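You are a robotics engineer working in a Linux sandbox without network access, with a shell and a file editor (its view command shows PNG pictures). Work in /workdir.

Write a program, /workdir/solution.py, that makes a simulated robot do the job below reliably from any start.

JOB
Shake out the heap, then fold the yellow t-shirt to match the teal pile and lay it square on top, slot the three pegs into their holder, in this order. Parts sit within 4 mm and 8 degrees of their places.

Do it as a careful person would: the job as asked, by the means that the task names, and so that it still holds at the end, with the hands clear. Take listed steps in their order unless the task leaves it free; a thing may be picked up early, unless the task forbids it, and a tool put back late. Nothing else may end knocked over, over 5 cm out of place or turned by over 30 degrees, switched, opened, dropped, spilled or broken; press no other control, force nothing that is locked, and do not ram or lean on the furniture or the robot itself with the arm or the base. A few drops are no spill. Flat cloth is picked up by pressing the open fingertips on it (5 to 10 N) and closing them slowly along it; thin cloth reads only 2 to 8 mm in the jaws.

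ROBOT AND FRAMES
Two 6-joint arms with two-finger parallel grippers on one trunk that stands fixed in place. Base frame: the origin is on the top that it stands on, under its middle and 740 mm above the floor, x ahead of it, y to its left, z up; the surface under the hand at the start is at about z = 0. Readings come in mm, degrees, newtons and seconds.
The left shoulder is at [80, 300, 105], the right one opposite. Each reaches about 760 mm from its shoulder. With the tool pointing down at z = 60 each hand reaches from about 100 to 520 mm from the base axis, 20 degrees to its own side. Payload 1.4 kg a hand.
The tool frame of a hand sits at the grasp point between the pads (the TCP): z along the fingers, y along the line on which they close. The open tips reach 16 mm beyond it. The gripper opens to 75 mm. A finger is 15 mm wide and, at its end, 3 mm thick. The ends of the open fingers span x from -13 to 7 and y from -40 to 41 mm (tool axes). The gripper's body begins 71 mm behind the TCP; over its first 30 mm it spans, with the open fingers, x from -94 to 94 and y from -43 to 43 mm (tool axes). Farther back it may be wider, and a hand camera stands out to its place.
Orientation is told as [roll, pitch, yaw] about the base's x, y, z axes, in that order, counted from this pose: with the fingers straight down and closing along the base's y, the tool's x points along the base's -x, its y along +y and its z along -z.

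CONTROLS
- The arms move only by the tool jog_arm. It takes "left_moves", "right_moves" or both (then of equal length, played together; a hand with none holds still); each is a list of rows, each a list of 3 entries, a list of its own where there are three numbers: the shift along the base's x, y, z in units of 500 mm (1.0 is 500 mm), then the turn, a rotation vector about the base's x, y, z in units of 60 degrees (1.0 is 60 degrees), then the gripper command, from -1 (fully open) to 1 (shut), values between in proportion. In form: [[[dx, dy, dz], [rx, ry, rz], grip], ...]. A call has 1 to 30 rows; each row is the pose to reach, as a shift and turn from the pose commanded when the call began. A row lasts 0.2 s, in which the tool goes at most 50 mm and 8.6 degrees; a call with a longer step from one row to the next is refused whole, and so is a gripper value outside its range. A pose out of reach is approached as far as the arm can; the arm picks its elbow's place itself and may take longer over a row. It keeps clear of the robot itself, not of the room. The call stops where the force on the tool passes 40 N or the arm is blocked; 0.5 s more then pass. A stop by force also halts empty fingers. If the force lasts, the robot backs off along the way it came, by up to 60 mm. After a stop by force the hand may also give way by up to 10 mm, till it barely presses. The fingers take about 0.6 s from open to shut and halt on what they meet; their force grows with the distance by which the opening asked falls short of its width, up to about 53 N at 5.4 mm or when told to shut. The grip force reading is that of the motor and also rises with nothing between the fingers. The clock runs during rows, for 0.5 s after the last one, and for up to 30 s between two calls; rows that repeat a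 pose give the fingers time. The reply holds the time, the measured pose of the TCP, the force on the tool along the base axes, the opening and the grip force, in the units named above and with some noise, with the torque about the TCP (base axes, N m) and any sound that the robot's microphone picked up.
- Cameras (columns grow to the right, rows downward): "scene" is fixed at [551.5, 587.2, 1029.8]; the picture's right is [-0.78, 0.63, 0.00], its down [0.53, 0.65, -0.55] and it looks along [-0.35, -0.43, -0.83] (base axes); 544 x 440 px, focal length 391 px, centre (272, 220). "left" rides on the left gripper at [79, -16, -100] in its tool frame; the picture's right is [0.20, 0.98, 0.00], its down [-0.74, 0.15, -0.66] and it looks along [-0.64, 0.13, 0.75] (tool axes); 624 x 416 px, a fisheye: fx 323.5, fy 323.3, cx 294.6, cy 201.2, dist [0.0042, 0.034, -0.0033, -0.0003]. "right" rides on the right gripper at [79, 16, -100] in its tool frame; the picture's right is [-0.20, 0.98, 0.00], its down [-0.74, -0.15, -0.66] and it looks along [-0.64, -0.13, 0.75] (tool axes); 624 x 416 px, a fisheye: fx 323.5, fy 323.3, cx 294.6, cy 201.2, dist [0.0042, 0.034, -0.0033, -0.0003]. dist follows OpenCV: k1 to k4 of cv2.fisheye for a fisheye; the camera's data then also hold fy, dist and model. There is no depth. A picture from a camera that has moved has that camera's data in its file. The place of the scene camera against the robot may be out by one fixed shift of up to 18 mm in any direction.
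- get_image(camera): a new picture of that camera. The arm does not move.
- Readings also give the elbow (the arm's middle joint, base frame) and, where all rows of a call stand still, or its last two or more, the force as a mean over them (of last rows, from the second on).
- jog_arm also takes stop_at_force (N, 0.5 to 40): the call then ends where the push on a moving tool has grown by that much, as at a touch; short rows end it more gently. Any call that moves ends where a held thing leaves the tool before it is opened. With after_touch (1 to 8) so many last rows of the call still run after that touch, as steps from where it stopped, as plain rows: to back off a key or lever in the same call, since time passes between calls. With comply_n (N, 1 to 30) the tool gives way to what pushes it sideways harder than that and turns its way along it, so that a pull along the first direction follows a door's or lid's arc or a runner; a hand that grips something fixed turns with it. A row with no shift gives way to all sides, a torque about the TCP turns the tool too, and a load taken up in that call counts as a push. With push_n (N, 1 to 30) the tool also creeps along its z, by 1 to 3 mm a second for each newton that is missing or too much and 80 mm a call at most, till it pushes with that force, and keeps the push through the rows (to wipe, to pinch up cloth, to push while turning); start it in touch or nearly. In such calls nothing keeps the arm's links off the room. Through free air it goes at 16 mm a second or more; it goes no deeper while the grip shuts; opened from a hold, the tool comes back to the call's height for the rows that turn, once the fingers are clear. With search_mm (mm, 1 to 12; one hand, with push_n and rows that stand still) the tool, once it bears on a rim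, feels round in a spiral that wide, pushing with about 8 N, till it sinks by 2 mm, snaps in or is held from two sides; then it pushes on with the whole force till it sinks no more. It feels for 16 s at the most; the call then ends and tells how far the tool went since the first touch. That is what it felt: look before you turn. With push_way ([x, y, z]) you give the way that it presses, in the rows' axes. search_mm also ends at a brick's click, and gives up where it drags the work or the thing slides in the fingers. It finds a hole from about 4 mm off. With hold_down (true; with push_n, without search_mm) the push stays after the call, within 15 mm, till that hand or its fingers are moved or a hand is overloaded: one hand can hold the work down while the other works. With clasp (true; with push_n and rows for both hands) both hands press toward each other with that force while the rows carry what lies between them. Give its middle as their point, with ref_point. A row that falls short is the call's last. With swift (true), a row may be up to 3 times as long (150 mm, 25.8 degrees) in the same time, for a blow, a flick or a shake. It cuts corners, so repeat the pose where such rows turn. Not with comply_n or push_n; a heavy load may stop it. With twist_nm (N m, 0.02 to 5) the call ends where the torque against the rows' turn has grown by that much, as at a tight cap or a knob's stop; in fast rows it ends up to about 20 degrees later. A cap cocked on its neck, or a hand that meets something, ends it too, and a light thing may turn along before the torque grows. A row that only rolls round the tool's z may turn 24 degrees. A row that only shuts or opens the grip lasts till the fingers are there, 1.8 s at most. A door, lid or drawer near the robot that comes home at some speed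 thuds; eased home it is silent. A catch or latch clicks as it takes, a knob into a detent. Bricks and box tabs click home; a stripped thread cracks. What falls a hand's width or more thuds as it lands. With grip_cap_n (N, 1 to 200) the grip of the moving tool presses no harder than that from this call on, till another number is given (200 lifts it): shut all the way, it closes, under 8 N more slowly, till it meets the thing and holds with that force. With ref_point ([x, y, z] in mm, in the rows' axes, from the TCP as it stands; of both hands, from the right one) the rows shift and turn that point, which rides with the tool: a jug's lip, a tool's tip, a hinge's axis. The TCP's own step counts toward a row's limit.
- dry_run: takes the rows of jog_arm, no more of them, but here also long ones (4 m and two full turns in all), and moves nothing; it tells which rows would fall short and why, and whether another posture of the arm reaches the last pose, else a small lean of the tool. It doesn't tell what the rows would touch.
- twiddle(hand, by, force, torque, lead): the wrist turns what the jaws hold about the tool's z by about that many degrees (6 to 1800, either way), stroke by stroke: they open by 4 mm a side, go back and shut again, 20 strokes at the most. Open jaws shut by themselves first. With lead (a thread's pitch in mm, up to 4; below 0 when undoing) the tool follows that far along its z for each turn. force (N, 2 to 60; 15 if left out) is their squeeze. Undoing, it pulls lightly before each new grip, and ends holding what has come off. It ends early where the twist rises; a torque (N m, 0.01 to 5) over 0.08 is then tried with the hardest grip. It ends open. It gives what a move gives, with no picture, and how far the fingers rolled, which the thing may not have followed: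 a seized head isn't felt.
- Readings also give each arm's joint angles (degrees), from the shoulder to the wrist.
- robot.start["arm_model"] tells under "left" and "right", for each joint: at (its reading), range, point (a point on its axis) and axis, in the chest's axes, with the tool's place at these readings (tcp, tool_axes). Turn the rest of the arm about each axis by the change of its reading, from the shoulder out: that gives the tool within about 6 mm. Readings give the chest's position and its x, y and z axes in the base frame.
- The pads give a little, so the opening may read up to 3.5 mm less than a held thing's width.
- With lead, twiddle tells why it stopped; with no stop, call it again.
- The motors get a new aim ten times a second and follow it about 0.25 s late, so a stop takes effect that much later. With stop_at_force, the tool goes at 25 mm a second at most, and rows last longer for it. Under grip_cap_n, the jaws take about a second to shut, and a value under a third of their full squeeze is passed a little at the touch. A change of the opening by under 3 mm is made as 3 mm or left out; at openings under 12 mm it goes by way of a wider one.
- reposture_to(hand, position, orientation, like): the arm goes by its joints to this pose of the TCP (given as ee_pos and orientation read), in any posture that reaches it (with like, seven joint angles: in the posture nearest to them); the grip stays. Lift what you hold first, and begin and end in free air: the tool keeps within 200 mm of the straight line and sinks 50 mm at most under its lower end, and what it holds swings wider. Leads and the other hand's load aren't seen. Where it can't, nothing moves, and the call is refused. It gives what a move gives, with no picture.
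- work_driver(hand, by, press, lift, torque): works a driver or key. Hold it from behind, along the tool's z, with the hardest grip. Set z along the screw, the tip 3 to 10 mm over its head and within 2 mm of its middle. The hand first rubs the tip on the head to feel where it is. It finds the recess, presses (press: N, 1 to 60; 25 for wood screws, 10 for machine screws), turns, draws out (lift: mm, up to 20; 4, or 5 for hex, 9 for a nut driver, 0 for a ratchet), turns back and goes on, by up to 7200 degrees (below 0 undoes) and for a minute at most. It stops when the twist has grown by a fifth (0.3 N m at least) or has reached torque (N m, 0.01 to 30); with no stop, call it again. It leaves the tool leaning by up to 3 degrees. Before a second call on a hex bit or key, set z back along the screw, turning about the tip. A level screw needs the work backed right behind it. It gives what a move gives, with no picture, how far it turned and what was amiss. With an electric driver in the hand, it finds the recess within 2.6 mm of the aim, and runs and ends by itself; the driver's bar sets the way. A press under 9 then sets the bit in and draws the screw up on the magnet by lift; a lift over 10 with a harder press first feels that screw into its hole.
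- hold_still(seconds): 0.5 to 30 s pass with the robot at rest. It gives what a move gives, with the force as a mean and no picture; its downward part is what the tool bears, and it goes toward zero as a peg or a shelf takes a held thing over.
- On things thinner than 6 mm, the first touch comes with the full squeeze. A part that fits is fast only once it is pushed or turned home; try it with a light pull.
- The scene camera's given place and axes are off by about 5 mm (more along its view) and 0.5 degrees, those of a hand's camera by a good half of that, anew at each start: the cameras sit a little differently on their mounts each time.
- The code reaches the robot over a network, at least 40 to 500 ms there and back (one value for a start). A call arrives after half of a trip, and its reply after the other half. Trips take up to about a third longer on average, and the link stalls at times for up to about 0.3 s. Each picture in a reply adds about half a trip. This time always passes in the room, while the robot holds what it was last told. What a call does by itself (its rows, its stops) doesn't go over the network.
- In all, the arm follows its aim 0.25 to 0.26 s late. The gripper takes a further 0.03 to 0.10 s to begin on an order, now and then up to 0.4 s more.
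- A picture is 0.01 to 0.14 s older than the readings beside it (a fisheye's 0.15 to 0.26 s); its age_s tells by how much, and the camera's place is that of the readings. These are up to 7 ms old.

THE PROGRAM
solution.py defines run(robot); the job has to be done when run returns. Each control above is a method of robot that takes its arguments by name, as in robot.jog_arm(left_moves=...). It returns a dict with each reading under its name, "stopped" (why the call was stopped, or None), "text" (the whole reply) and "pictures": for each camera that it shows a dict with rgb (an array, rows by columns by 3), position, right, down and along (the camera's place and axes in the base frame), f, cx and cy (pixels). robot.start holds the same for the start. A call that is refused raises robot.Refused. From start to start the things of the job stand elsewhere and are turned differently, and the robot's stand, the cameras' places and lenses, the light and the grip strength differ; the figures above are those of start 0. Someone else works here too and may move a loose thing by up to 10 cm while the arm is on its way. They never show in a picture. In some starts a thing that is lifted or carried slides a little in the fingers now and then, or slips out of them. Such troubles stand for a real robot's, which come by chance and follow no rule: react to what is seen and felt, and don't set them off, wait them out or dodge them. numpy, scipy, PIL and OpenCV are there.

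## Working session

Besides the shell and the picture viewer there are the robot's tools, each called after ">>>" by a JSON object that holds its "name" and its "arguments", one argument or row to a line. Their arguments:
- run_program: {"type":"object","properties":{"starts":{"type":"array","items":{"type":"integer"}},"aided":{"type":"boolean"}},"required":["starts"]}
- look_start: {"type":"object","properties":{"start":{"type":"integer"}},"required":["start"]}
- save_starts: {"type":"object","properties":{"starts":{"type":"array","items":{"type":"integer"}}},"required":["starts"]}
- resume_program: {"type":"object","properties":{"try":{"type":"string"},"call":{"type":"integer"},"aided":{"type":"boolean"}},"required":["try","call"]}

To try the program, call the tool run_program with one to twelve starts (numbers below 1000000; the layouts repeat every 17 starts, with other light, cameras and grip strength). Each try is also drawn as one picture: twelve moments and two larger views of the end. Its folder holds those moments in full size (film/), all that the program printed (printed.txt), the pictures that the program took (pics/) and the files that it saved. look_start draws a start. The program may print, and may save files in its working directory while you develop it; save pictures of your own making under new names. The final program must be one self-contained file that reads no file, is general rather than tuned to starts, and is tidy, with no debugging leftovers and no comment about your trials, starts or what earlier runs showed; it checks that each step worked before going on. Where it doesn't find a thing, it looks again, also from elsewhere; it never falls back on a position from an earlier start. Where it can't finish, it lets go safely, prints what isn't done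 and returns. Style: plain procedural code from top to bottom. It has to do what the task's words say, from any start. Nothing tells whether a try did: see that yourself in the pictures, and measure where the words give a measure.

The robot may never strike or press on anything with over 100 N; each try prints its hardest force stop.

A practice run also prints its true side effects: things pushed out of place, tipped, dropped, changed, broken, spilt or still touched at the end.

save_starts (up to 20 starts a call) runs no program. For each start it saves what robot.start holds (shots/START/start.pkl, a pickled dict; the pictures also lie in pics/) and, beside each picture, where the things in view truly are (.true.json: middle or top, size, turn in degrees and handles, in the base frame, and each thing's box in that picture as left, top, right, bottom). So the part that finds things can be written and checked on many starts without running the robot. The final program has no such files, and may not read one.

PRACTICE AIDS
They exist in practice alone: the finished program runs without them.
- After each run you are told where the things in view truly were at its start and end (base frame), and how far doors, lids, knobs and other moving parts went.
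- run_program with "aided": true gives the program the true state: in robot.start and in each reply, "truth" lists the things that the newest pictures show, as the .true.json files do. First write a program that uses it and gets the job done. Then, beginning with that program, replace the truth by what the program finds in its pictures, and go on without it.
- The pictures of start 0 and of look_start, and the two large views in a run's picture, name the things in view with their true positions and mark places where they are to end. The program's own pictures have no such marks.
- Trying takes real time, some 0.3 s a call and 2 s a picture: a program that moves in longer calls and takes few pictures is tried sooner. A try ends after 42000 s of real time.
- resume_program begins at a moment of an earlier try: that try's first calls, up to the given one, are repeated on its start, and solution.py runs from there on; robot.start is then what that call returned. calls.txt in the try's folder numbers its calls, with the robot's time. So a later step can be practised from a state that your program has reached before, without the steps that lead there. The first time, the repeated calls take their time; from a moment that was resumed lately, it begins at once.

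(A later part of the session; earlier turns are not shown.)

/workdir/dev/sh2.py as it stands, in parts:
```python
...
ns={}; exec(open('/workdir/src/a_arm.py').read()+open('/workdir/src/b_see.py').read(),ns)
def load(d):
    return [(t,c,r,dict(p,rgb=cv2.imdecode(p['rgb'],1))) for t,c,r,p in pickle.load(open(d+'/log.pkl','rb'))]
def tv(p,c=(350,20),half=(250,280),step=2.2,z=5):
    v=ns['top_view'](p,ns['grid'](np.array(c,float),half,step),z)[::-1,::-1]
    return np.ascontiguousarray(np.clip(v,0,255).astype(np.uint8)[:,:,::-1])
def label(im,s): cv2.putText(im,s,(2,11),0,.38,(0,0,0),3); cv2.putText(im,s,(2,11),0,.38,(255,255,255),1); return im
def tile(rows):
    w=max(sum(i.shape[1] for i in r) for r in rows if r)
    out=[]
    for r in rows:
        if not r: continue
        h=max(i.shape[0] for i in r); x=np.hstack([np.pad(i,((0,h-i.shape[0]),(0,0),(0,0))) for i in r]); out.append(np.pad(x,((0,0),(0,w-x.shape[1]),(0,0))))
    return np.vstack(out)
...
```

>>> {"name": "run_program", "arguments": {
  "starts": [1,4,8,13,15,16,12,2,3,5,0,6],
  "aided": true
}}

```text
start 1: the program ran to its end; ended at 227 s after 126 calls; force stops 1, the hardest at 40 N; side effects: none; picture: runs/016_start1/film.png
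truly, at the start (base frame, mm): yellow t-shirt middle [347.0, 174.0, 33.0], its own corners (two of the hem, then the upper outer ends) [[412.0, 177.0, 2.0], [357.0, 179.0, 1.0], [319.0, 272.0, 1.0], [404.0, 96.0, 6.0]], the middle of its top edge [265.0, 180.0, 2.0], 20% lying open; peg holder middle [500.0, -392.0, 8.0], turned 86.0 degrees; red peg middle [501.0, -587.0, 17.0], turned 93.0 degrees; red peg middle [498.0, -540.0, 17.0], turned 93.0 degrees; red peg middle [496.0, -493.0, 17.0], turned 93.0 degrees; folded teal t-shirt middle [275.0, -494.0, 39.0], turned 96.0 degrees; folded teal t-shirt middle [274.0, -501.0, 18.0], turned 93.0 degrees; laundry board middle [278.0, -497.0, 4.0], turned 95.0 degrees; checked napkin middle [223.0, -722.0, 25.0], its own corners [[254.0, -725.0, 1.0], [195.0, -649.0, 5.0], [148.0, -725.0, 39.0], [313.0, -754.0, 2.0]], 20% lying open; clothes peg board middle [498.0, -540.0, 4.0], turned 93.0 degrees
truly, at the end (base frame, mm): yellow t-shirt middle [266.0, -435.0, 49.0], its own corners (two of the hem, then the upper outer ends) [[248.0, -581.0, 61.0], [180.0, -355.0, 2.0], [289.0, -271.0, 1.0], [245.0, -466.0, 75.0]], the middle of its top edge [163.0, -460.0, 51.0], 34% lying open; peg holder middle [500.0, -392.0, 8.0], turned 86.0 degrees; red peg middle [501.0, -587.0, 17.0], turned 93.0 degrees; red peg middle [498.0, -540.0, 17.0], turned 93.0 degrees; red peg middle [496.0, -493.0, 17.0], turned 93.0 degrees; folded teal t-shirt middle [275.0, -494.0, 39.0], turned 96.0 degrees; folded teal t-shirt middle [274.0, -501.0, 18.0], turned 93.0 degrees; laundry board middle [278.0, -497.0, 4.0], turned 95.0 degrees; checked napkin middle [223.0, -722.0, 25.0], its own corners [[254.0, -725.0, 1.0], [195.0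, -649.0, 5.0], [148.0, -725.0, 39.0], [313.0, -754.0, 2.0]], 20% lying open; clothes peg board middle [498.0, -540.0, 4.0], turned 93.0 degrees

start 4: the program ran to its end; ended at 173 s after 120 calls; force stops 0; side effects: none; picture: runs/016_start4/film.png
truly, at the start (base frame, mm): yellow t-shirt middle [347.0, 174.0, 33.0], its own corners (two of the hem, then the upper outer ends) [[412.0, 177.0, 2.0], [357.0, 179.0, 1.0], [319.0, 272.0, 1.0], [404.0, 96.0, 6.0]], the middle of its top edge [265.0, 180.0, 2.0], 20% lying open; peg holder middle [497.0, -395.0, 8.0], turned 90.0 degrees; red peg middle [499.0, -588.0, 17.0], turned 90.0 degrees; red peg middle [499.0, -541.0, 17.0], turned 90.0 degrees; red peg middle [499.0, -494.0, 17.0], turned 90.0 degrees; folded teal t-shirt middle [277.0, -469.0, 39.0], turned 95.0 degrees; folded teal t-shirt middle [276.0, -475.0, 18.0], turned 93.0 degrees; laundry board middle [280.0, -471.0, 4.0], turned 94.0 degrees; checked napkin middle [223.0, -722.0, 25.0], its own corners [[254.0, -725.0, 1.0], [195.0, -649.0, 5.0], [148.0, -725.0, 39.0], [313.0, -754.0, 2.0]], 20% lying open; clothes peg board middle [499.0, -541.0, 4.0], turned 90.0 degrees
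truly, at the end (base frame, mm): yellow t-shirt middle [264.0, -489.0, 75.0], its own corners (two of the hem, then the upper outer ends) [[272.0, -509.0, 51.0], [297.0, -489.0, 51.0], [300.0, -397.0, 51.0], [232.0, -496.0, 51.0]], the middle of its top edge [275.0, -482.0, 51.0], 22% lying open; peg holder middle [497.0, -395.0, 8.0], turned 90.0 degrees; red peg middle [499.0, -588.0, 17.0], turned 90.0 degrees; red peg middle [499.0, -541.0, 17.0], turned 90.0 degrees; red peg middle [499.0, -494.0, 17.0], turned 90.0 degrees; folded teal t-shirt middle [277.0, -469.0, 39.0], turned 95.0 degrees; folded teal t-shirt middle [276.0, -475.0, 18.0], turned 93.0 degrees; laundry board middle [280.0, -471.0, 4.0], turned 94.0 degrees; checked napkin middle [223.0, -722.0, 25.0], its own corners [[254.0, -725.0, 1.0], [195.0, -649.0, 5.0], [148.0, -725.0, 39.0], [313.0, -754.0, 2.0]], 20% lying open

start 8: the program ran to its end; ended at 181 s after 128 calls; force stops 0; side effects: none; picture: runs/016_start8/film.png
truly, at the start (base frame, mm): yellow t-shirt middle [347.0, 174.0, 33.0], its own corners (two of the hem, then the upper outer ends) [[412.0, 177.0, 2.0], [357.0, 179.0, 1.0], [319.0, 272.0, 1.0], [404.0, 96.0, 6.0]], the middle of its top edge [265.0, 180.0, 2.0], 20% lying open; peg holder middle [497.0, -396.0, 8.0], turned 86.0 degrees; red peg middle [497.0, -587.0, 17.0], turned 90.0 degrees; red peg middle [497.0, -540.0, 17.0], turned 90.0 degrees; red peg middle [497.0, -493.0, 17.0], turned 90.0 degrees; folded teal t-shirt middle [284.0, -476.0, 39.0], turned 95.0 degrees; folded teal t-shirt middle [283.0, -482.0, 18.0], turned 92.0 degrees; laundry board middle [287.0, -479.0, 4.0], turned 93.0 degrees; checked napkin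 middle [223.0, -722.0, 25.0], its own corners [[254.0, -725.0, 1.0], [195.0, -649.0, 5.0], [148.0, -725.0, 39.0], [313.0, -754.0, 2.0]], 20% lying open; clothes peg board middle [497.0, -540.0, 4.0], turned 90.0 degrees
truly, at the end (base frame, mm): yellow t-shirt middle [264.0, -496.0, 74.0], its own corners (two of the hem, then the upper outer ends) [[210.0, -592.0, 21.0], [322.0, -490.0, 51.0], [295.0, -378.0, 54.0], [196.0, -551.0, 75.0]], the middle of its top edge [225.0, -518.0, 51.0], 25% lying open; peg holder middle [497.0, -396.0, 8.0], turned 86.0 degrees; red peg middle [497.0, -587.0, 17.0], turned 90.0 degrees; red peg middle [497.0, -540.0, 17.0], turned 90.0 degrees; red peg middle [497.0, -493.0, 17.0], turned 90.0 degrees; folded teal t-shirt middle [284.0, -476.0, 39.0], turned 95.0 degrees; checked napkin middle [223.0, -722.0, 25.0], its own corners [[254.0, -725.0, 1.0], [195.0, -649.0, 5.0], [148.0, -725.0, 39.0], [313.0, -754.0, 2.0]], 20% lying open; folded teal t-shirt middle [283.0, -482.0, 18.0], turned 92.0 degrees; laundry board middle [287.0, -479.0, 4.0], turned 93.0 degrees

start 13: the program ran to its end; ended at 203 s after 120 calls; force stops 1, the hardest at 44 N; side effects: none; picture: runs/016_start13/film.png
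truly, at the start (base frame, mm): yellow t-shirt middle [347.0, 174.0, 33.0], its own corners (two of the hem, then the upper outer ends) [[412.0, 177.0, 2.0], [357.0, 179.0, 1.0], [319.0, 272.0, 1.0], [404.0, 96.0, 6.0]], the middle of its top edge [265.0, 180.0, 2.0], 20% lying open; peg holder middle [505.0, -397.0, 8.0], turned 88.0 degrees; red peg middle [489.0, -597.0, 17.0], turned 89.0 degrees; red peg middle [489.0, -550.0, 17.0], turned 89.0 degrees; red peg middle [490.0, -503.0, 17.0], turned 89.0 degrees; folded teal t-shirt middle [279.0, -495.0, 39.0], turned 89.0 degrees; folded teal t-shirt middle [280.0, -497.0, 18.0], turned 87.0 degrees; laundry board middle [281.0, -498.0, 4.0], turned 88.0 degrees; checked napkin middle [223.0, -722.0, 25.0], its own corners [[254.0, -725.0, 1.0], [195.0, -649.0, 5.0], [148.0, -725.0, 39.0], [313.0, -754.0, 2.0]], 20% lying open; clothes peg board middle [489.0, -550.0, 4.0], turned 89.0 degrees
truly, at the end (base frame, mm): yellow t-shirt middle [294.0, -462.0, 51.0], its own corners (two of the hem, then the upper outer ends) [[258.0, -559.0, 51.0], [206.0, -340.0, 12.0], [314.0, -389.0, 13.0], [316.0, -584.0, 55.0]], the middle of its top edge [195.0, -493.0, 51.0], 32% lying open; peg holder middle [505.0, -397.0, 8.0], turned 88.0 degrees; red peg middle [489.0, -597.0, 17.0], turned 89.0 degrees; red peg middle [489.0, -550.0, 17.0], turned 89.0 degrees; red peg middle [490.0, -503.0, 17.0], turned 89.0 degrees; folded teal t-shirt middle [279.0, -495.0, 39.0], turned 89.0 degrees; folded teal t-shirt middle [280.0, -497.0, 18.0], turned 87.0 degrees; laundry board middle [281.0, -498.0, 4.0], turned 88.0 degrees; checked napkin middle [223.0, -722.0, 25.0], its own corners [[254.0, -725.0, 1.0], [195.0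, -649.0, 5.0], [148.0, -725.0, 39.0], [313.0, -754.0, 2.0]], 20% lying open

start 15: the program ran to its end; ended at 192 s after 126 calls; force stops 0; side effects: none; picture: runs/016_start15/film.png
truly, at the start (base frame, mm): yellow t-shirt middle [347.0, 174.0, 33.0], its own corners (two of the hem, then the upper outer ends) [[412.0, 177.0, 2.0], [357.0, 179.0, 1.0], [319.0, 272.0, 1.0], [404.0, 96.0, 6.0]], the middle of its top edge [265.0, 180.0, 2.0], 20% lying open; peg holder middle [497.0, -395.0, 8.0], turned 90.0 degrees; red peg middle [497.0, -587.0, 17.0], turned 90.0 degrees; red peg middle [497.0, -540.0, 17.0], turned 90.0 degrees; red peg middle [497.0, -493.0, 17.0], turned 90.0 degrees; folded teal t-shirt middle [290.0, -496.0, 39.0], turned 89.0 degrees; folded teal t-shirt middle [291.0, -498.0, 18.0], turned 87.0 degrees; laundry board middle [292.0, -499.0, 4.0], turned 88.0 degrees; checked napkin middle [223.0, -722.0, 25.0], its own corners [[254.0, -725.0, 1.0], [195.0, -649.0, 5.0], [148.0, -725.0, 39.0], [313.0, -754.0, 2.0]], 20% lying open; clothes peg board middle [497.0, -540.0, 4.0], turned 90.0 degrees
truly, at the end (base frame, mm): yellow t-shirt middle [272.0, -497.0, 65.0], its own corners (two of the hem, then the upper outer ends) [[174.0, -527.0, 49.0], [199.0, -456.0, 58.0], [271.0, -526.0, 68.0], [261.0, -472.0, 51.0]], the middle of its top edge [166.0, -489.0, 49.0], 25% lying open; peg holder middle [497.0, -395.0, 8.0], turned 90.0 degrees; red peg middle [497.0, -587.0, 17.0], turned 90.0 degrees; red peg middle [497.0, -540.0, 17.0], turned 90.0 degrees; red peg middle [497.0, -493.0, 17.0], turned 90.0 degrees; folded teal t-shirt middle [290.0, -496.0, 39.0], turned 89.0 degrees; checked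 napkin middle [223.0, -722.0, 25.0], its own corners [[254.0, -725.0, 1.0], [195.0, -649.0, 5.0], [148.0, -725.0, 39.0], [313.0, -754.0, 2.0]], 20% lying open; folded teal t-shirt middle [291.0, -498.0, 18.0], turned 87.0 degrees; laundry board middle [292.0, -499.0, 4.0], turned 88.0 degrees

start 16: the program ran to its end; ended at 188 s after 134 calls; force stops 0; side effects: none; picture: runs/016_start16/film.png
truly, at the start (base frame, mm): yellow t-shirt middle [347.0, 174.0, 33.0], its own corners (two of the hem, then the upper outer ends) [[412.0, 177.0, 2.0], [357.0, 179.0, 1.0], [319.0, 272.0, 1.0], [404.0, 96.0, 6.0]], the middle of its top edge [265.0, 180.0, 2.0], 20% lying open; peg holder middle [497.0, -395.0, 8.0], turned 90.0 degrees; red peg middle [507.0, -586.0, 17.0], turned 89.0 degrees; red peg middle [508.0, -539.0, 17.0], turned 89.0 degrees; red peg middle [508.0, -492.0, 17.0], turned 89.0 degrees; folded teal t-shirt middle [274.0, -451.0, 39.0], turned 97.0 degrees; folded teal t-shirt middle [274.0, -458.0, 18.0], turned 95.0 degrees; laundry board middle [278.0, -453.0, 4.0], turned 96.0 degrees; checked napkin middle [223.0, -722.0, 25.0], its own corners [[254.0, -725.0, 1.0], [195.0, -649.0, 5.0], [148.0, -725.0, 39.0], [313.0, -754.0, 2.0]], 20% lying open; clothes peg board middle [508.0, -539.0, 4.0], turned 89.0 degrees
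truly, at the end (base frame, mm): yellow t-shirt middle [251.0, -413.0, 51.0], its own corners (two of the hem, then the upper outer ends) [[183.0, -355.0, 40.0], [302.0, -293.0, 2.0], [248.0, -335.0, 7.0], [235.0, -443.0, 67.0]], the middle of its top edge [156.0, -482.0, 39.0], 32% lying open; peg holder middle [497.0, -395.0, 8.0], turned 90.0 degrees; red peg middle [507.0, -586.0, 17.0], turned 89.0 degrees; red peg middle [508.0, -539.0, 17.0], turned 89.0 degrees; red peg middle [508.0, -492.0, 17.0], turned 89.0 degrees; folded teal t-shirt middle [274.0, -451.0, 39.0], turned 97.0 degrees; folded teal t-shirt middle [274.0, -458.0, 18.0], turned 95.0 degrees; laundry board middle [278.0, -453.0, 4.0], turned 96.0 degrees; checked napkin middle [223.0, -722.0, 25.0], its own corners [[254.0, -725.0, 1.0], [195.0, -649.0, 5.0], [148.0, -725.0, 39.0], [313.0, -754.0, 2.0]], 20% lying open; clothes peg board middle [508.0, -539.0, 4.0], turned 89.0 degrees

start 12: the program ran to its end; ended at 229 s after 152 calls; force stops 0; side effects: none; picture: runs/016_start12/film.png
truly, at the start (base frame, mm): yellow t-shirt middle [347.0, 324.0, 33.0], its own corners (two of the hem, then the upper outer ends) [[412.0, 327.0, 2.0], [357.0, 329.0, 1.0], [319.0, 422.0, 1.0], [404.0, 246.0, 6.0]], the middle of its top edge [265.0, 330.0, 2.0], 20% lying open; peg holder middle [513.0, -240.0, 8.0], turned 84.0 degrees; red peg middle [509.0, -446.0, 17.0], turned 88.0 degrees; red peg middle [511.0, -399.0, 17.0], turned 88.0 degrees; red peg middle [512.0, -352.0, 17.0], turned 88.0 degrees; folded teal t-shirt middle [280.0, -321.0, 39.0], turned 92.0 degrees; folded teal t-shirt middle [282.0, -325.0, 18.0], turned 89.0 degrees; laundry board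 middle [283.0, -324.0, 4.0], turned 91.0 degrees; clothes peg board middle [511.0, -399.0, 4.0], turned 88.0 degrees; checked napkin middle [223.0, -572.0, 25.0], its own corners [[254.0, -575.0, 1.0], [195.0, -499.0, 5.0], [148.0, -575.0, 39.0], [313.0, -604.0, 2.0]], 20% lying open
truly, at the end (base frame, mm): yellow t-shirt middle [246.0, -185.0, 33.0], its own corners (two of the hem, then the upper outer ends) [[193.0, -5.0, 2.0], [244.0, -162.0, 11.0], [122.0, -194.0, 1.0], [327.0, -177.0, 13.0]], the middle of its top edge [241.0, -379.0, 63.0], 37% lying open; peg holder middle [513.0, -240.0, 8.0], turned 84.0 degrees; red peg middle [509.0, -446.0, 17.0], turned 88.0 degrees; red peg middle [511.0, -399.0, 17.0], turned 88.0 degrees; red peg middle [512.0, -352.0, 17.0], turned 88.0 degrees; checked napkin middle [223.0, -572.0, 25.0], its own corners [[254.0, -575.0, 1.0], [195.0, -499.0, 5.0], [148.0, -575.0, 39.0], [313.0, -604.0, 2.0]], 20% lying open; folded teal t-shirt middle [280.0, -321.0, 39.0], turned 92.0 degrees; folded teal t-shirt middle [282.0, -325.0, 18.0], turned 89.0 degrees; laundry board middle [283.0, -324.0, 4.0], turned 91.0 degrees; clothes peg board middle [511.0, -399.0, 4.0], turned 88.0 degrees

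start 2: the program ran to its end; ended at 164 s after 85 calls; force stops 0; side effects: tee is still touched; picture: runs/016_start2/film.png
truly, at the start (base frame, mm): yellow t-shirt middle [357.0, 186.0, 33.0], its own corners (two of the hem, then the upper outer ends) [[292.0, 183.0, 2.0], [347.0, 181.0, 1.0], [385.0, 88.0, 1.0], [300.0, 264.0, 6.0]], the middle of its top edge [439.0, 180.0, 2.0], 20% lying open; peg holder middle [494.0, -391.0, 8.0], turned 91.0 degrees; red peg middle [490.0, -585.0, 17.0], turned 87.0 degrees; red peg middle [493.0, -538.0, 17.0], turned 87.0 degrees; red peg middle [495.0, -491.0, 17.0], turned 87.0 degrees; folded teal t-shirt middle [284.0, -519.0, 39.0], turned 90.0 degrees; folded teal t-shirt middle [285.0, -522.0, 18.0], turned 88.0 degrees; laundry board middle [287.0, -522.0, 4.0], turned 89.0 degrees; checked napkin middle [223.0, -722.0, 25.0], its own corners [[254.0, -725.0, 1.0], [195.0, -649.0, 5.0], [148.0, -725.0, 39.0], [313.0, -754.0, 2.0]], 20% lying open; clothes peg board middle [493.0, -538.0, 4.0], turned 87.0 degrees
truly, at the end (base frame, mm): yellow t-shirt middle [387.0, -46.0, 6.0], its own corners (two of the hem, then the upper outer ends) [[165.0, -161.0, 17.0], [176.0, 57.0, 5.0], [495.0, -60.0, 20.0], [485.0, -236.0, 9.0]], the middle of its top edge [590.0, -23.0, 2.0], 75% lying open; peg holder middle [494.0, -391.0, 8.0], turned 91.0 degrees; red peg middle [490.0, -585.0, 17.0], turned 87.0 degrees; red peg middle [493.0, -538.0, 17.0], turned 87.0 degrees; red peg middle [495.0, -491.0, 17.0], turned 87.0 degrees; clothes peg board middle [493.0, -538.0, 4.0], turned 87.0 degrees; folded teal t-shirt middle [284.0, -519.0, 39.0], turned 90.0 degrees; folded teal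 t-shirt middle [285.0, -522.0, 18.0], turned 88.0 degrees; laundry board middle [287.0, -522.0, 4.0], turned 89.0 degrees
STOPPED the fingers do not get hold of the cloth

start 3: the program ran to its end; ended at 223 s after 144 calls; force stops 0; side effects: none; picture: runs/016_start3/film.png
truly, at the start (base frame, mm): yellow t-shirt middle [357.0, 186.0, 33.0], its own corners (two of the hem, then the upper outer ends) [[292.0, 183.0, 2.0], [347.0, 181.0, 1.0], [385.0, 88.0, 1.0], [300.0, 264.0, 6.0]], the middle of its top edge [439.0, 180.0, 2.0], 20% lying open; peg holder middle [493.0, -392.0, 8.0], turned 84.0 degrees; red peg middle [497.0, -587.0, 17.0], turned 90.0 degrees; red peg middle [497.0, -540.0, 17.0], turned 90.0 degrees; red peg middle [497.0, -493.0, 17.0], turned 90.0 degrees; folded teal t-shirt middle [282.0, -498.0, 39.0], turned 91.0 degrees; folded teal t-shirt middle [284.0, -501.0, 18.0], turned 89.0 degrees; laundry board middle [285.0, -501.0, 4.0], turned 90.0 degrees; checked napkin middle [223.0, -722.0, 25.0], its own corners [[254.0, -725.0, 1.0], [195.0, -649.0, 5.0], [148.0, -725.0, 39.0], [313.0, -754.0, 2.0]], 20% lying open; clothes peg board middle [497.0, -540.0, 4.0], turned 90.0 degrees; goods board middle [282.0, 325.0, -236.0], turned 90.0 degrees; seeder beak board middle [257.0, -625.0, -232.0], turned 90.0 degrees; cup board middle [337.0, 130.0, -225.0], turned 90.0 degrees; seeder cover board middle [257.0, -365.0, -230.0], turned 90.0 degrees
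truly, at the end (base frame, mm): yellow t-shirt middle [286.0, -529.0, 67.0], its own corners (two of the hem, then the upper outer ends) [[193.0, -592.0, 50.0], [244.0, -530.0, 54.0], [315.0, -564.0, 84.0], [219.0, -619.0, 13.0]], the middle of its top edge [193.0, -503.0, 59.0], 23% lying open; peg holder middle [493.0, -392.0, 8.0], turned 84.0 degrees; red peg middle [497.0, -587.0, 17.0], turned 90.0 degrees; red peg middle [497.0, -540.0, 17.0], turned 90.0 degrees; red peg middle [497.0, -493.0, 17.0], turned 90.0 degrees; folded teal t-shirt middle [282.0, -498.0, 39.0], turned 91.0 degrees; folded teal t-shirt middle [284.0, -501.0, 18.0], turned 89.0 degrees; laundry board middle [285.0, -501.0, 4.0], turned 90.0 degrees; checked napkin middle [223.0, -722.0, 25.0], its own corners [[254.0, -725.0, 1.0], [195.0, -649.0, 5.0], [148.0, -725.0, 39.0], [313.0, -754.0, 2.0]], 20% lying open; clothes peg board middle [497.0, -540.0, 4.0], turned 90.0 degrees; seeder beak board middle [257.0, -625.0, -232.0], turned 90.0 degrees; seeder cover board middle [257.0, -365.0, -230.0], turned 90.0 degrees

start 5: the program ran to its end; ended at 150 s after 87 calls; force stops 0; side effects: tee is still touched; picture: runs/016_start5/film.png
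truly, at the start (base frame, mm): yellow t-shirt middle [357.0, 186.0, 33.0], its own corners (two of the hem, then the upper outer ends) [[292.0, 183.0, 2.0], [347.0, 181.0, 1.0], [385.0, 88.0, 1.0], [300.0, 264.0, 6.0]], the middle of its top edge [439.0, 180.0, 2.0], 20% lying open; peg holder middle [497.0, -395.0, 8.0], turned 90.0 degrees; red peg middle [505.0, -593.0, 17.0], turned 95.0 degrees; red peg middle [500.0, -546.0, 17.0], turned 95.0 degrees; red peg middle [496.0, -500.0, 17.0], turned 95.0 degrees; folded teal t-shirt middle [282.0, -486.0, 39.0], turned 89.0 degrees; folded teal t-shirt middle [284.0, -488.0, 18.0], turned 87.0 degrees; laundry board middle [285.0, -489.0, 4.0], turned 88.0 degrees; checked napkin middle [223.0, -722.0, 25.0], its own corners [[254.0, -725.0, 1.0], [195.0, -649.0, 5.0], [148.0, -725.0, 39.0], [313.0, -754.0, 2.0]], 20% lying open; clothes peg board middle [500.0, -546.0, 4.0], turned 95.0 degrees
truly, at the end (base frame, mm): yellow t-shirt middle [332.0, -18.0, 7.0], its own corners (two of the hem, then the upper outer ends) [[197.0, -257.0, 5.0], [421.0, -94.0, 19.0], [194.0, 180.0, 11.0], [521.0, -112.0, 2.0]], the middle of its top edge [430.0, 107.0, 2.0], 61% lying open; peg holder middle [497.0, -395.0, 8.0], turned 90.0 degrees; red peg middle [505.0, -593.0, 17.0], turned 95.0 degrees; red peg middle [500.0, -546.0, 17.0], turned 95.0 degrees; red peg middle [496.0, -500.0, 17.0], turned 95.0 degrees; folded teal t-shirt middle [282.0, -486.0, 39.0], turned 89.0 degrees; laundry board middle [285.0, -489.0, 4.0], turned 88.0 degrees; folded teal t-shirt middle [284.0, -488.0, 18.0], turned 87.0 degrees; clothes peg board middle [500.0, -546.0, 4.0], turned 95.0 degrees
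STOPPED the fingers do not get hold of the cloth

start 0: the program ran to its end; ended at 229 s after 147 calls; force stops 0; side effects: none; picture: runs/016_start0/film.png
truly, at the start (base frame, mm): yellow t-shirt middle [357.0, 336.0, 33.0], its own corners (two of the hem, then the upper outer ends) [[292.0, 333.0, 2.0], [347.0, 331.0, 1.0], [385.0, 238.0, 1.0], [300.0, 414.0, 6.0]], the middle of its top edge [439.0, 330.0, 2.0], 20% lying open; peg holder middle [497.0, -245.0, 8.0], turned 90.0 degrees; red peg middle [495.0, -444.0, 17.0], turned 80.0 degrees; red peg middle [503.0, -398.0, 17.0], turned 80.0 degrees; red peg middle [511.0, -351.0, 17.0], turned 80.0 degrees; folded teal t-shirt middle [282.0, -361.0, 39.0], turned 92.0 degrees; folded teal t-shirt middle [283.0, -365.0, 18.0], turned 90.0 degrees; laundry board middle [285.0, -364.0, 4.0], turned 91.0 degrees; clothes peg board middle [503.0, -398.0, 4.0], turned 80.0 degrees; checked napkin middle [223.0, -572.0, 25.0], its own corners [[254.0, -575.0, 1.0], [195.0, -499.0, 5.0], [148.0, -575.0, 39.0], [313.0, -604.0, 2.0]], 20% lying open
truly, at the end (base frame, mm): yellow t-shirt middle [269.0, -322.0, 50.0], its own corners (two of the hem, then the upper outer ends) [[211.0, -468.0, 46.0], [205.0, -233.0, 2.0], [247.0, -249.0, 46.0], [238.0, -334.0, 55.0]], the middle of its top edge [157.0, -327.0, 40.0], 33% lying open; peg holder middle [497.0, -249.0, 8.0], turned 89.0 degrees; red peg middle [495.0, -444.0, 17.0], turned 80.0 degrees; red peg middle [503.0, -398.0, 17.0], turned 80.0 degrees; red peg middle [511.0, -351.0, 17.0], turned 80.0 degrees; checked napkin middle [223.0, -572.0, 25.0], its own corners [[254.0, -575.0, 1.0], [195.0, -499.0, 5.0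], [148.0, -575.0, 39.0], [313.0, -604.0, 2.0]], 20% lying open; folded teal t-shirt middle [282.0, -361.0, 39.0], turned 92.0 degrees; folded teal t-shirt middle [283.0, -365.0, 18.0], turned 90.0 degrees; laundry board middle [285.0, -364.0, 4.0], turned 91.0 degrees; clothes peg board middle [503.0, -398.0, 4.0], turned 80.0 degrees

start 6: the program ran to its end; ended at 129 s after 73 calls; force stops 1, the hardest at 50 N; side effects: tee is still touched; picture: runs/016_start6/film.png
truly, at the start (base frame, mm): yellow t-shirt middle [357.0, 186.0, 33.0], its own corners (two of the hem, then the upper outer ends) [[292.0, 183.0, 2.0], [347.0, 181.0, 1.0], [385.0, 88.0, 1.0], [300.0, 264.0, 6.0]], the middle of its top edge [439.0, 180.0, 2.0], 20% lying open; peg holder middle [497.0, -395.0, 8.0], turned 90.0 degrees; red peg middle [497.0, -587.0, 17.0], turned 90.0 degrees; red peg middle [497.0, -540.0, 17.0], turned 90.0 degrees; red peg middle [497.0, -493.0, 17.0], turned 90.0 degrees; folded teal t-shirt middle [287.0, -481.0, 39.0], turned 87.0 degrees; folded teal t-shirt middle [288.0, -481.0, 18.0], turned 85.0 degrees; laundry board middle [289.0, -484.0, 4.0], turned 86.0 degrees; checked napkin middle [223.0, -722.0, 25.0], its own corners [[254.0, -725.0, 1.0], [195.0, -649.0, 5.0], [148.0, -725.0, 39.0], [313.0, -754.0, 2.0]], 20% lying open; clothes peg board middle [497.0, -540.0, 4.0], turned 90.0 degrees
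truly, at the end (base frame, mm): yellow t-shirt middle [304.0, -13.0, 14.0], its own corners (two of the hem, then the upper outer ends) [[301.0, 148.0, 2.0], [266.0, 151.0, 4.0], [459.0, -106.0, 5.0], [262.0, -95.0, 4.0]], the middle of its top edge [205.0, -121.0, 22.0], 46% lying open; peg holder middle [497.0, -395.0, 8.0], turned 90.0 degrees; red peg middle [497.0, -587.0, 17.0], turned 90.0 degrees; red peg middle [497.0, -540.0, 17.0], turned 90.0 degrees; red peg middle [497.0, -493.0, 17.0], turned 90.0 degrees
STOPPED the cloth slipped from the fingers
```

```bash
cd /workdir; for i in 1 4 8 13 15 16 12 2 3 5 0 6; do echo -n "$i: "; grep -o "wall [0-9]*" runs/016_start$i/log.txt | tail -1; done; STEP=2.6 H=260,300 C=370,0 python3 dev/sh2.py /tmp/a.jpg 'see_shirt_scene' runs/016_start{1,4,8,13,15,16}; python3 -c "
from PIL import Image; print(Image.open('/tmp/a.jpg').size)"
```

```text
1: wall 4545
4: wall 3611
8: wall 3811
13: wall 3944
15: wall 3872
16: wall 4279
12: wall 4600
2: wall 3779
3: wall 4830
5: wall 3464
0: wall 4409
6: wall 3497
(1624, 1206)
```

View /tmp/a.jpg

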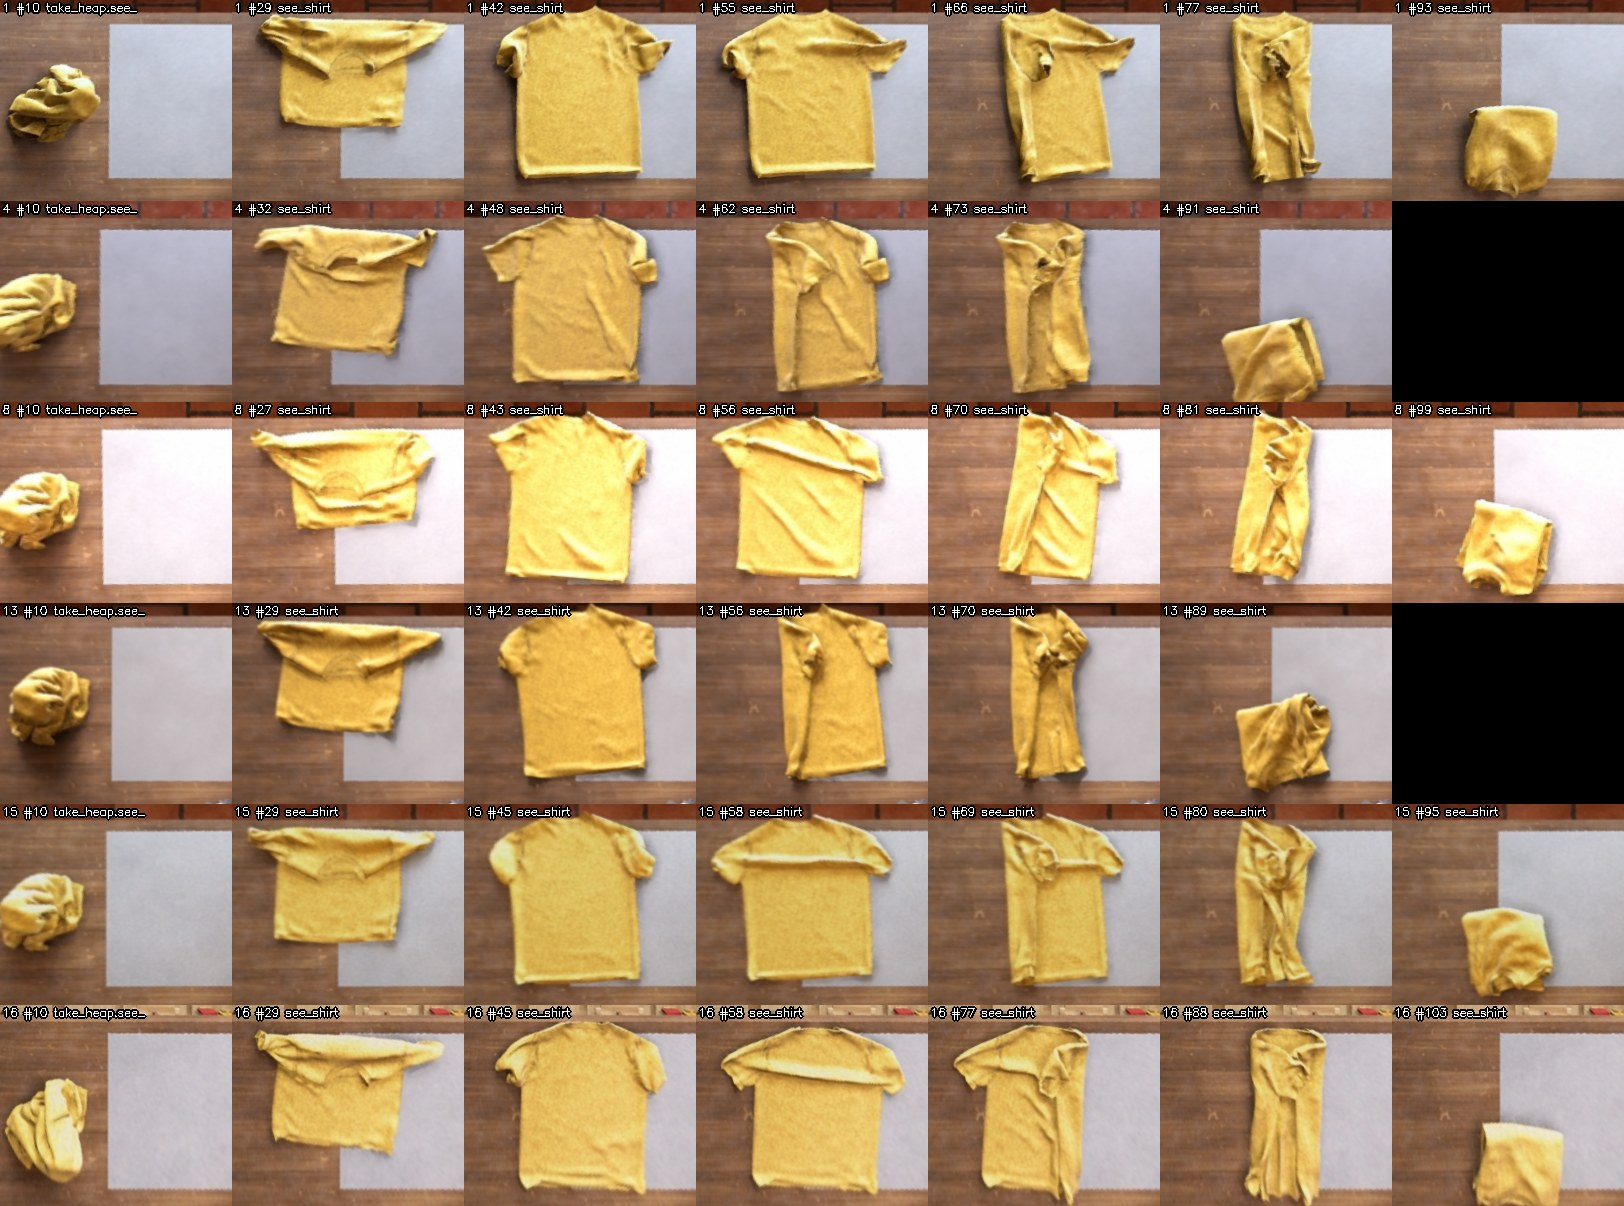

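```bash
cd /workdir; STEP=3.0 H=260,300 C=370,60 python3 dev/sh2.py /tmp/a.jpg 'see_shirt_scene' runs/016_start{12,2,3,5,0,6}; cat > /tmp/s3.py <<'E'
import sys; sys.path.insert(0,'/workdir/dev')
from sh2 import *
rows=[]
for d in sys.argv[2:]:
    L=load(d); k=[i for i,e in enumerate(L) if e[0].startswith('stack')]
    if not k: continue
    row=[]
    pk=[e for e in L[:k[0]] if e[0].startswith('look_down') and e[1]=='left'][-1]
    row.append(label(tv(pk[3],(230,0),(170,170),1.4,20),d[-7:]))
    S=[e for e in L if e[0]=='stack' and e[1]=='scene']
    for e,c,z in zip(S,((250,0),(280,-430),(280,-450)),(130,150,70)):
        u,v=ns['project'](e[3],np.array([c[0],c[1],z],float)); u=int(np.clip(u,70,470)); v=int(np.clip(v,70,370))
        row.append(cv2.resize(np.ascontiguousarray(e[3]['rgb'][v-70:v+70,u-70:u+70,::-1]),(244,244),interpolation=cv2.INTER_CUBIC))
    e=[e for e in L if e[0].startswith('look_down') and e[1]=='right'][-1]
    t=[t for t in L[-1][2]['truth'] if 'teal' in t['name']][0]['centre']
    row.append(tv(e[3],t[:2],(170,200),1.4,60))
    rows.append(row)
rows=[sum(rows[i:i+1],[]) for i in range(0,len(rows),1)]
cv2.imwrite(sys.argv[1],tile(rows),[1,88])
E
cp /tmp/s3.py dev/s3.py; python3 dev/s3.py /tmp/b.jpg runs/016_start{1,13,16,0,15}; python3 dev/s3.py /tmp/c.jpg runs/016_start{4,8,3,12}
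```

```text
(no output)
```

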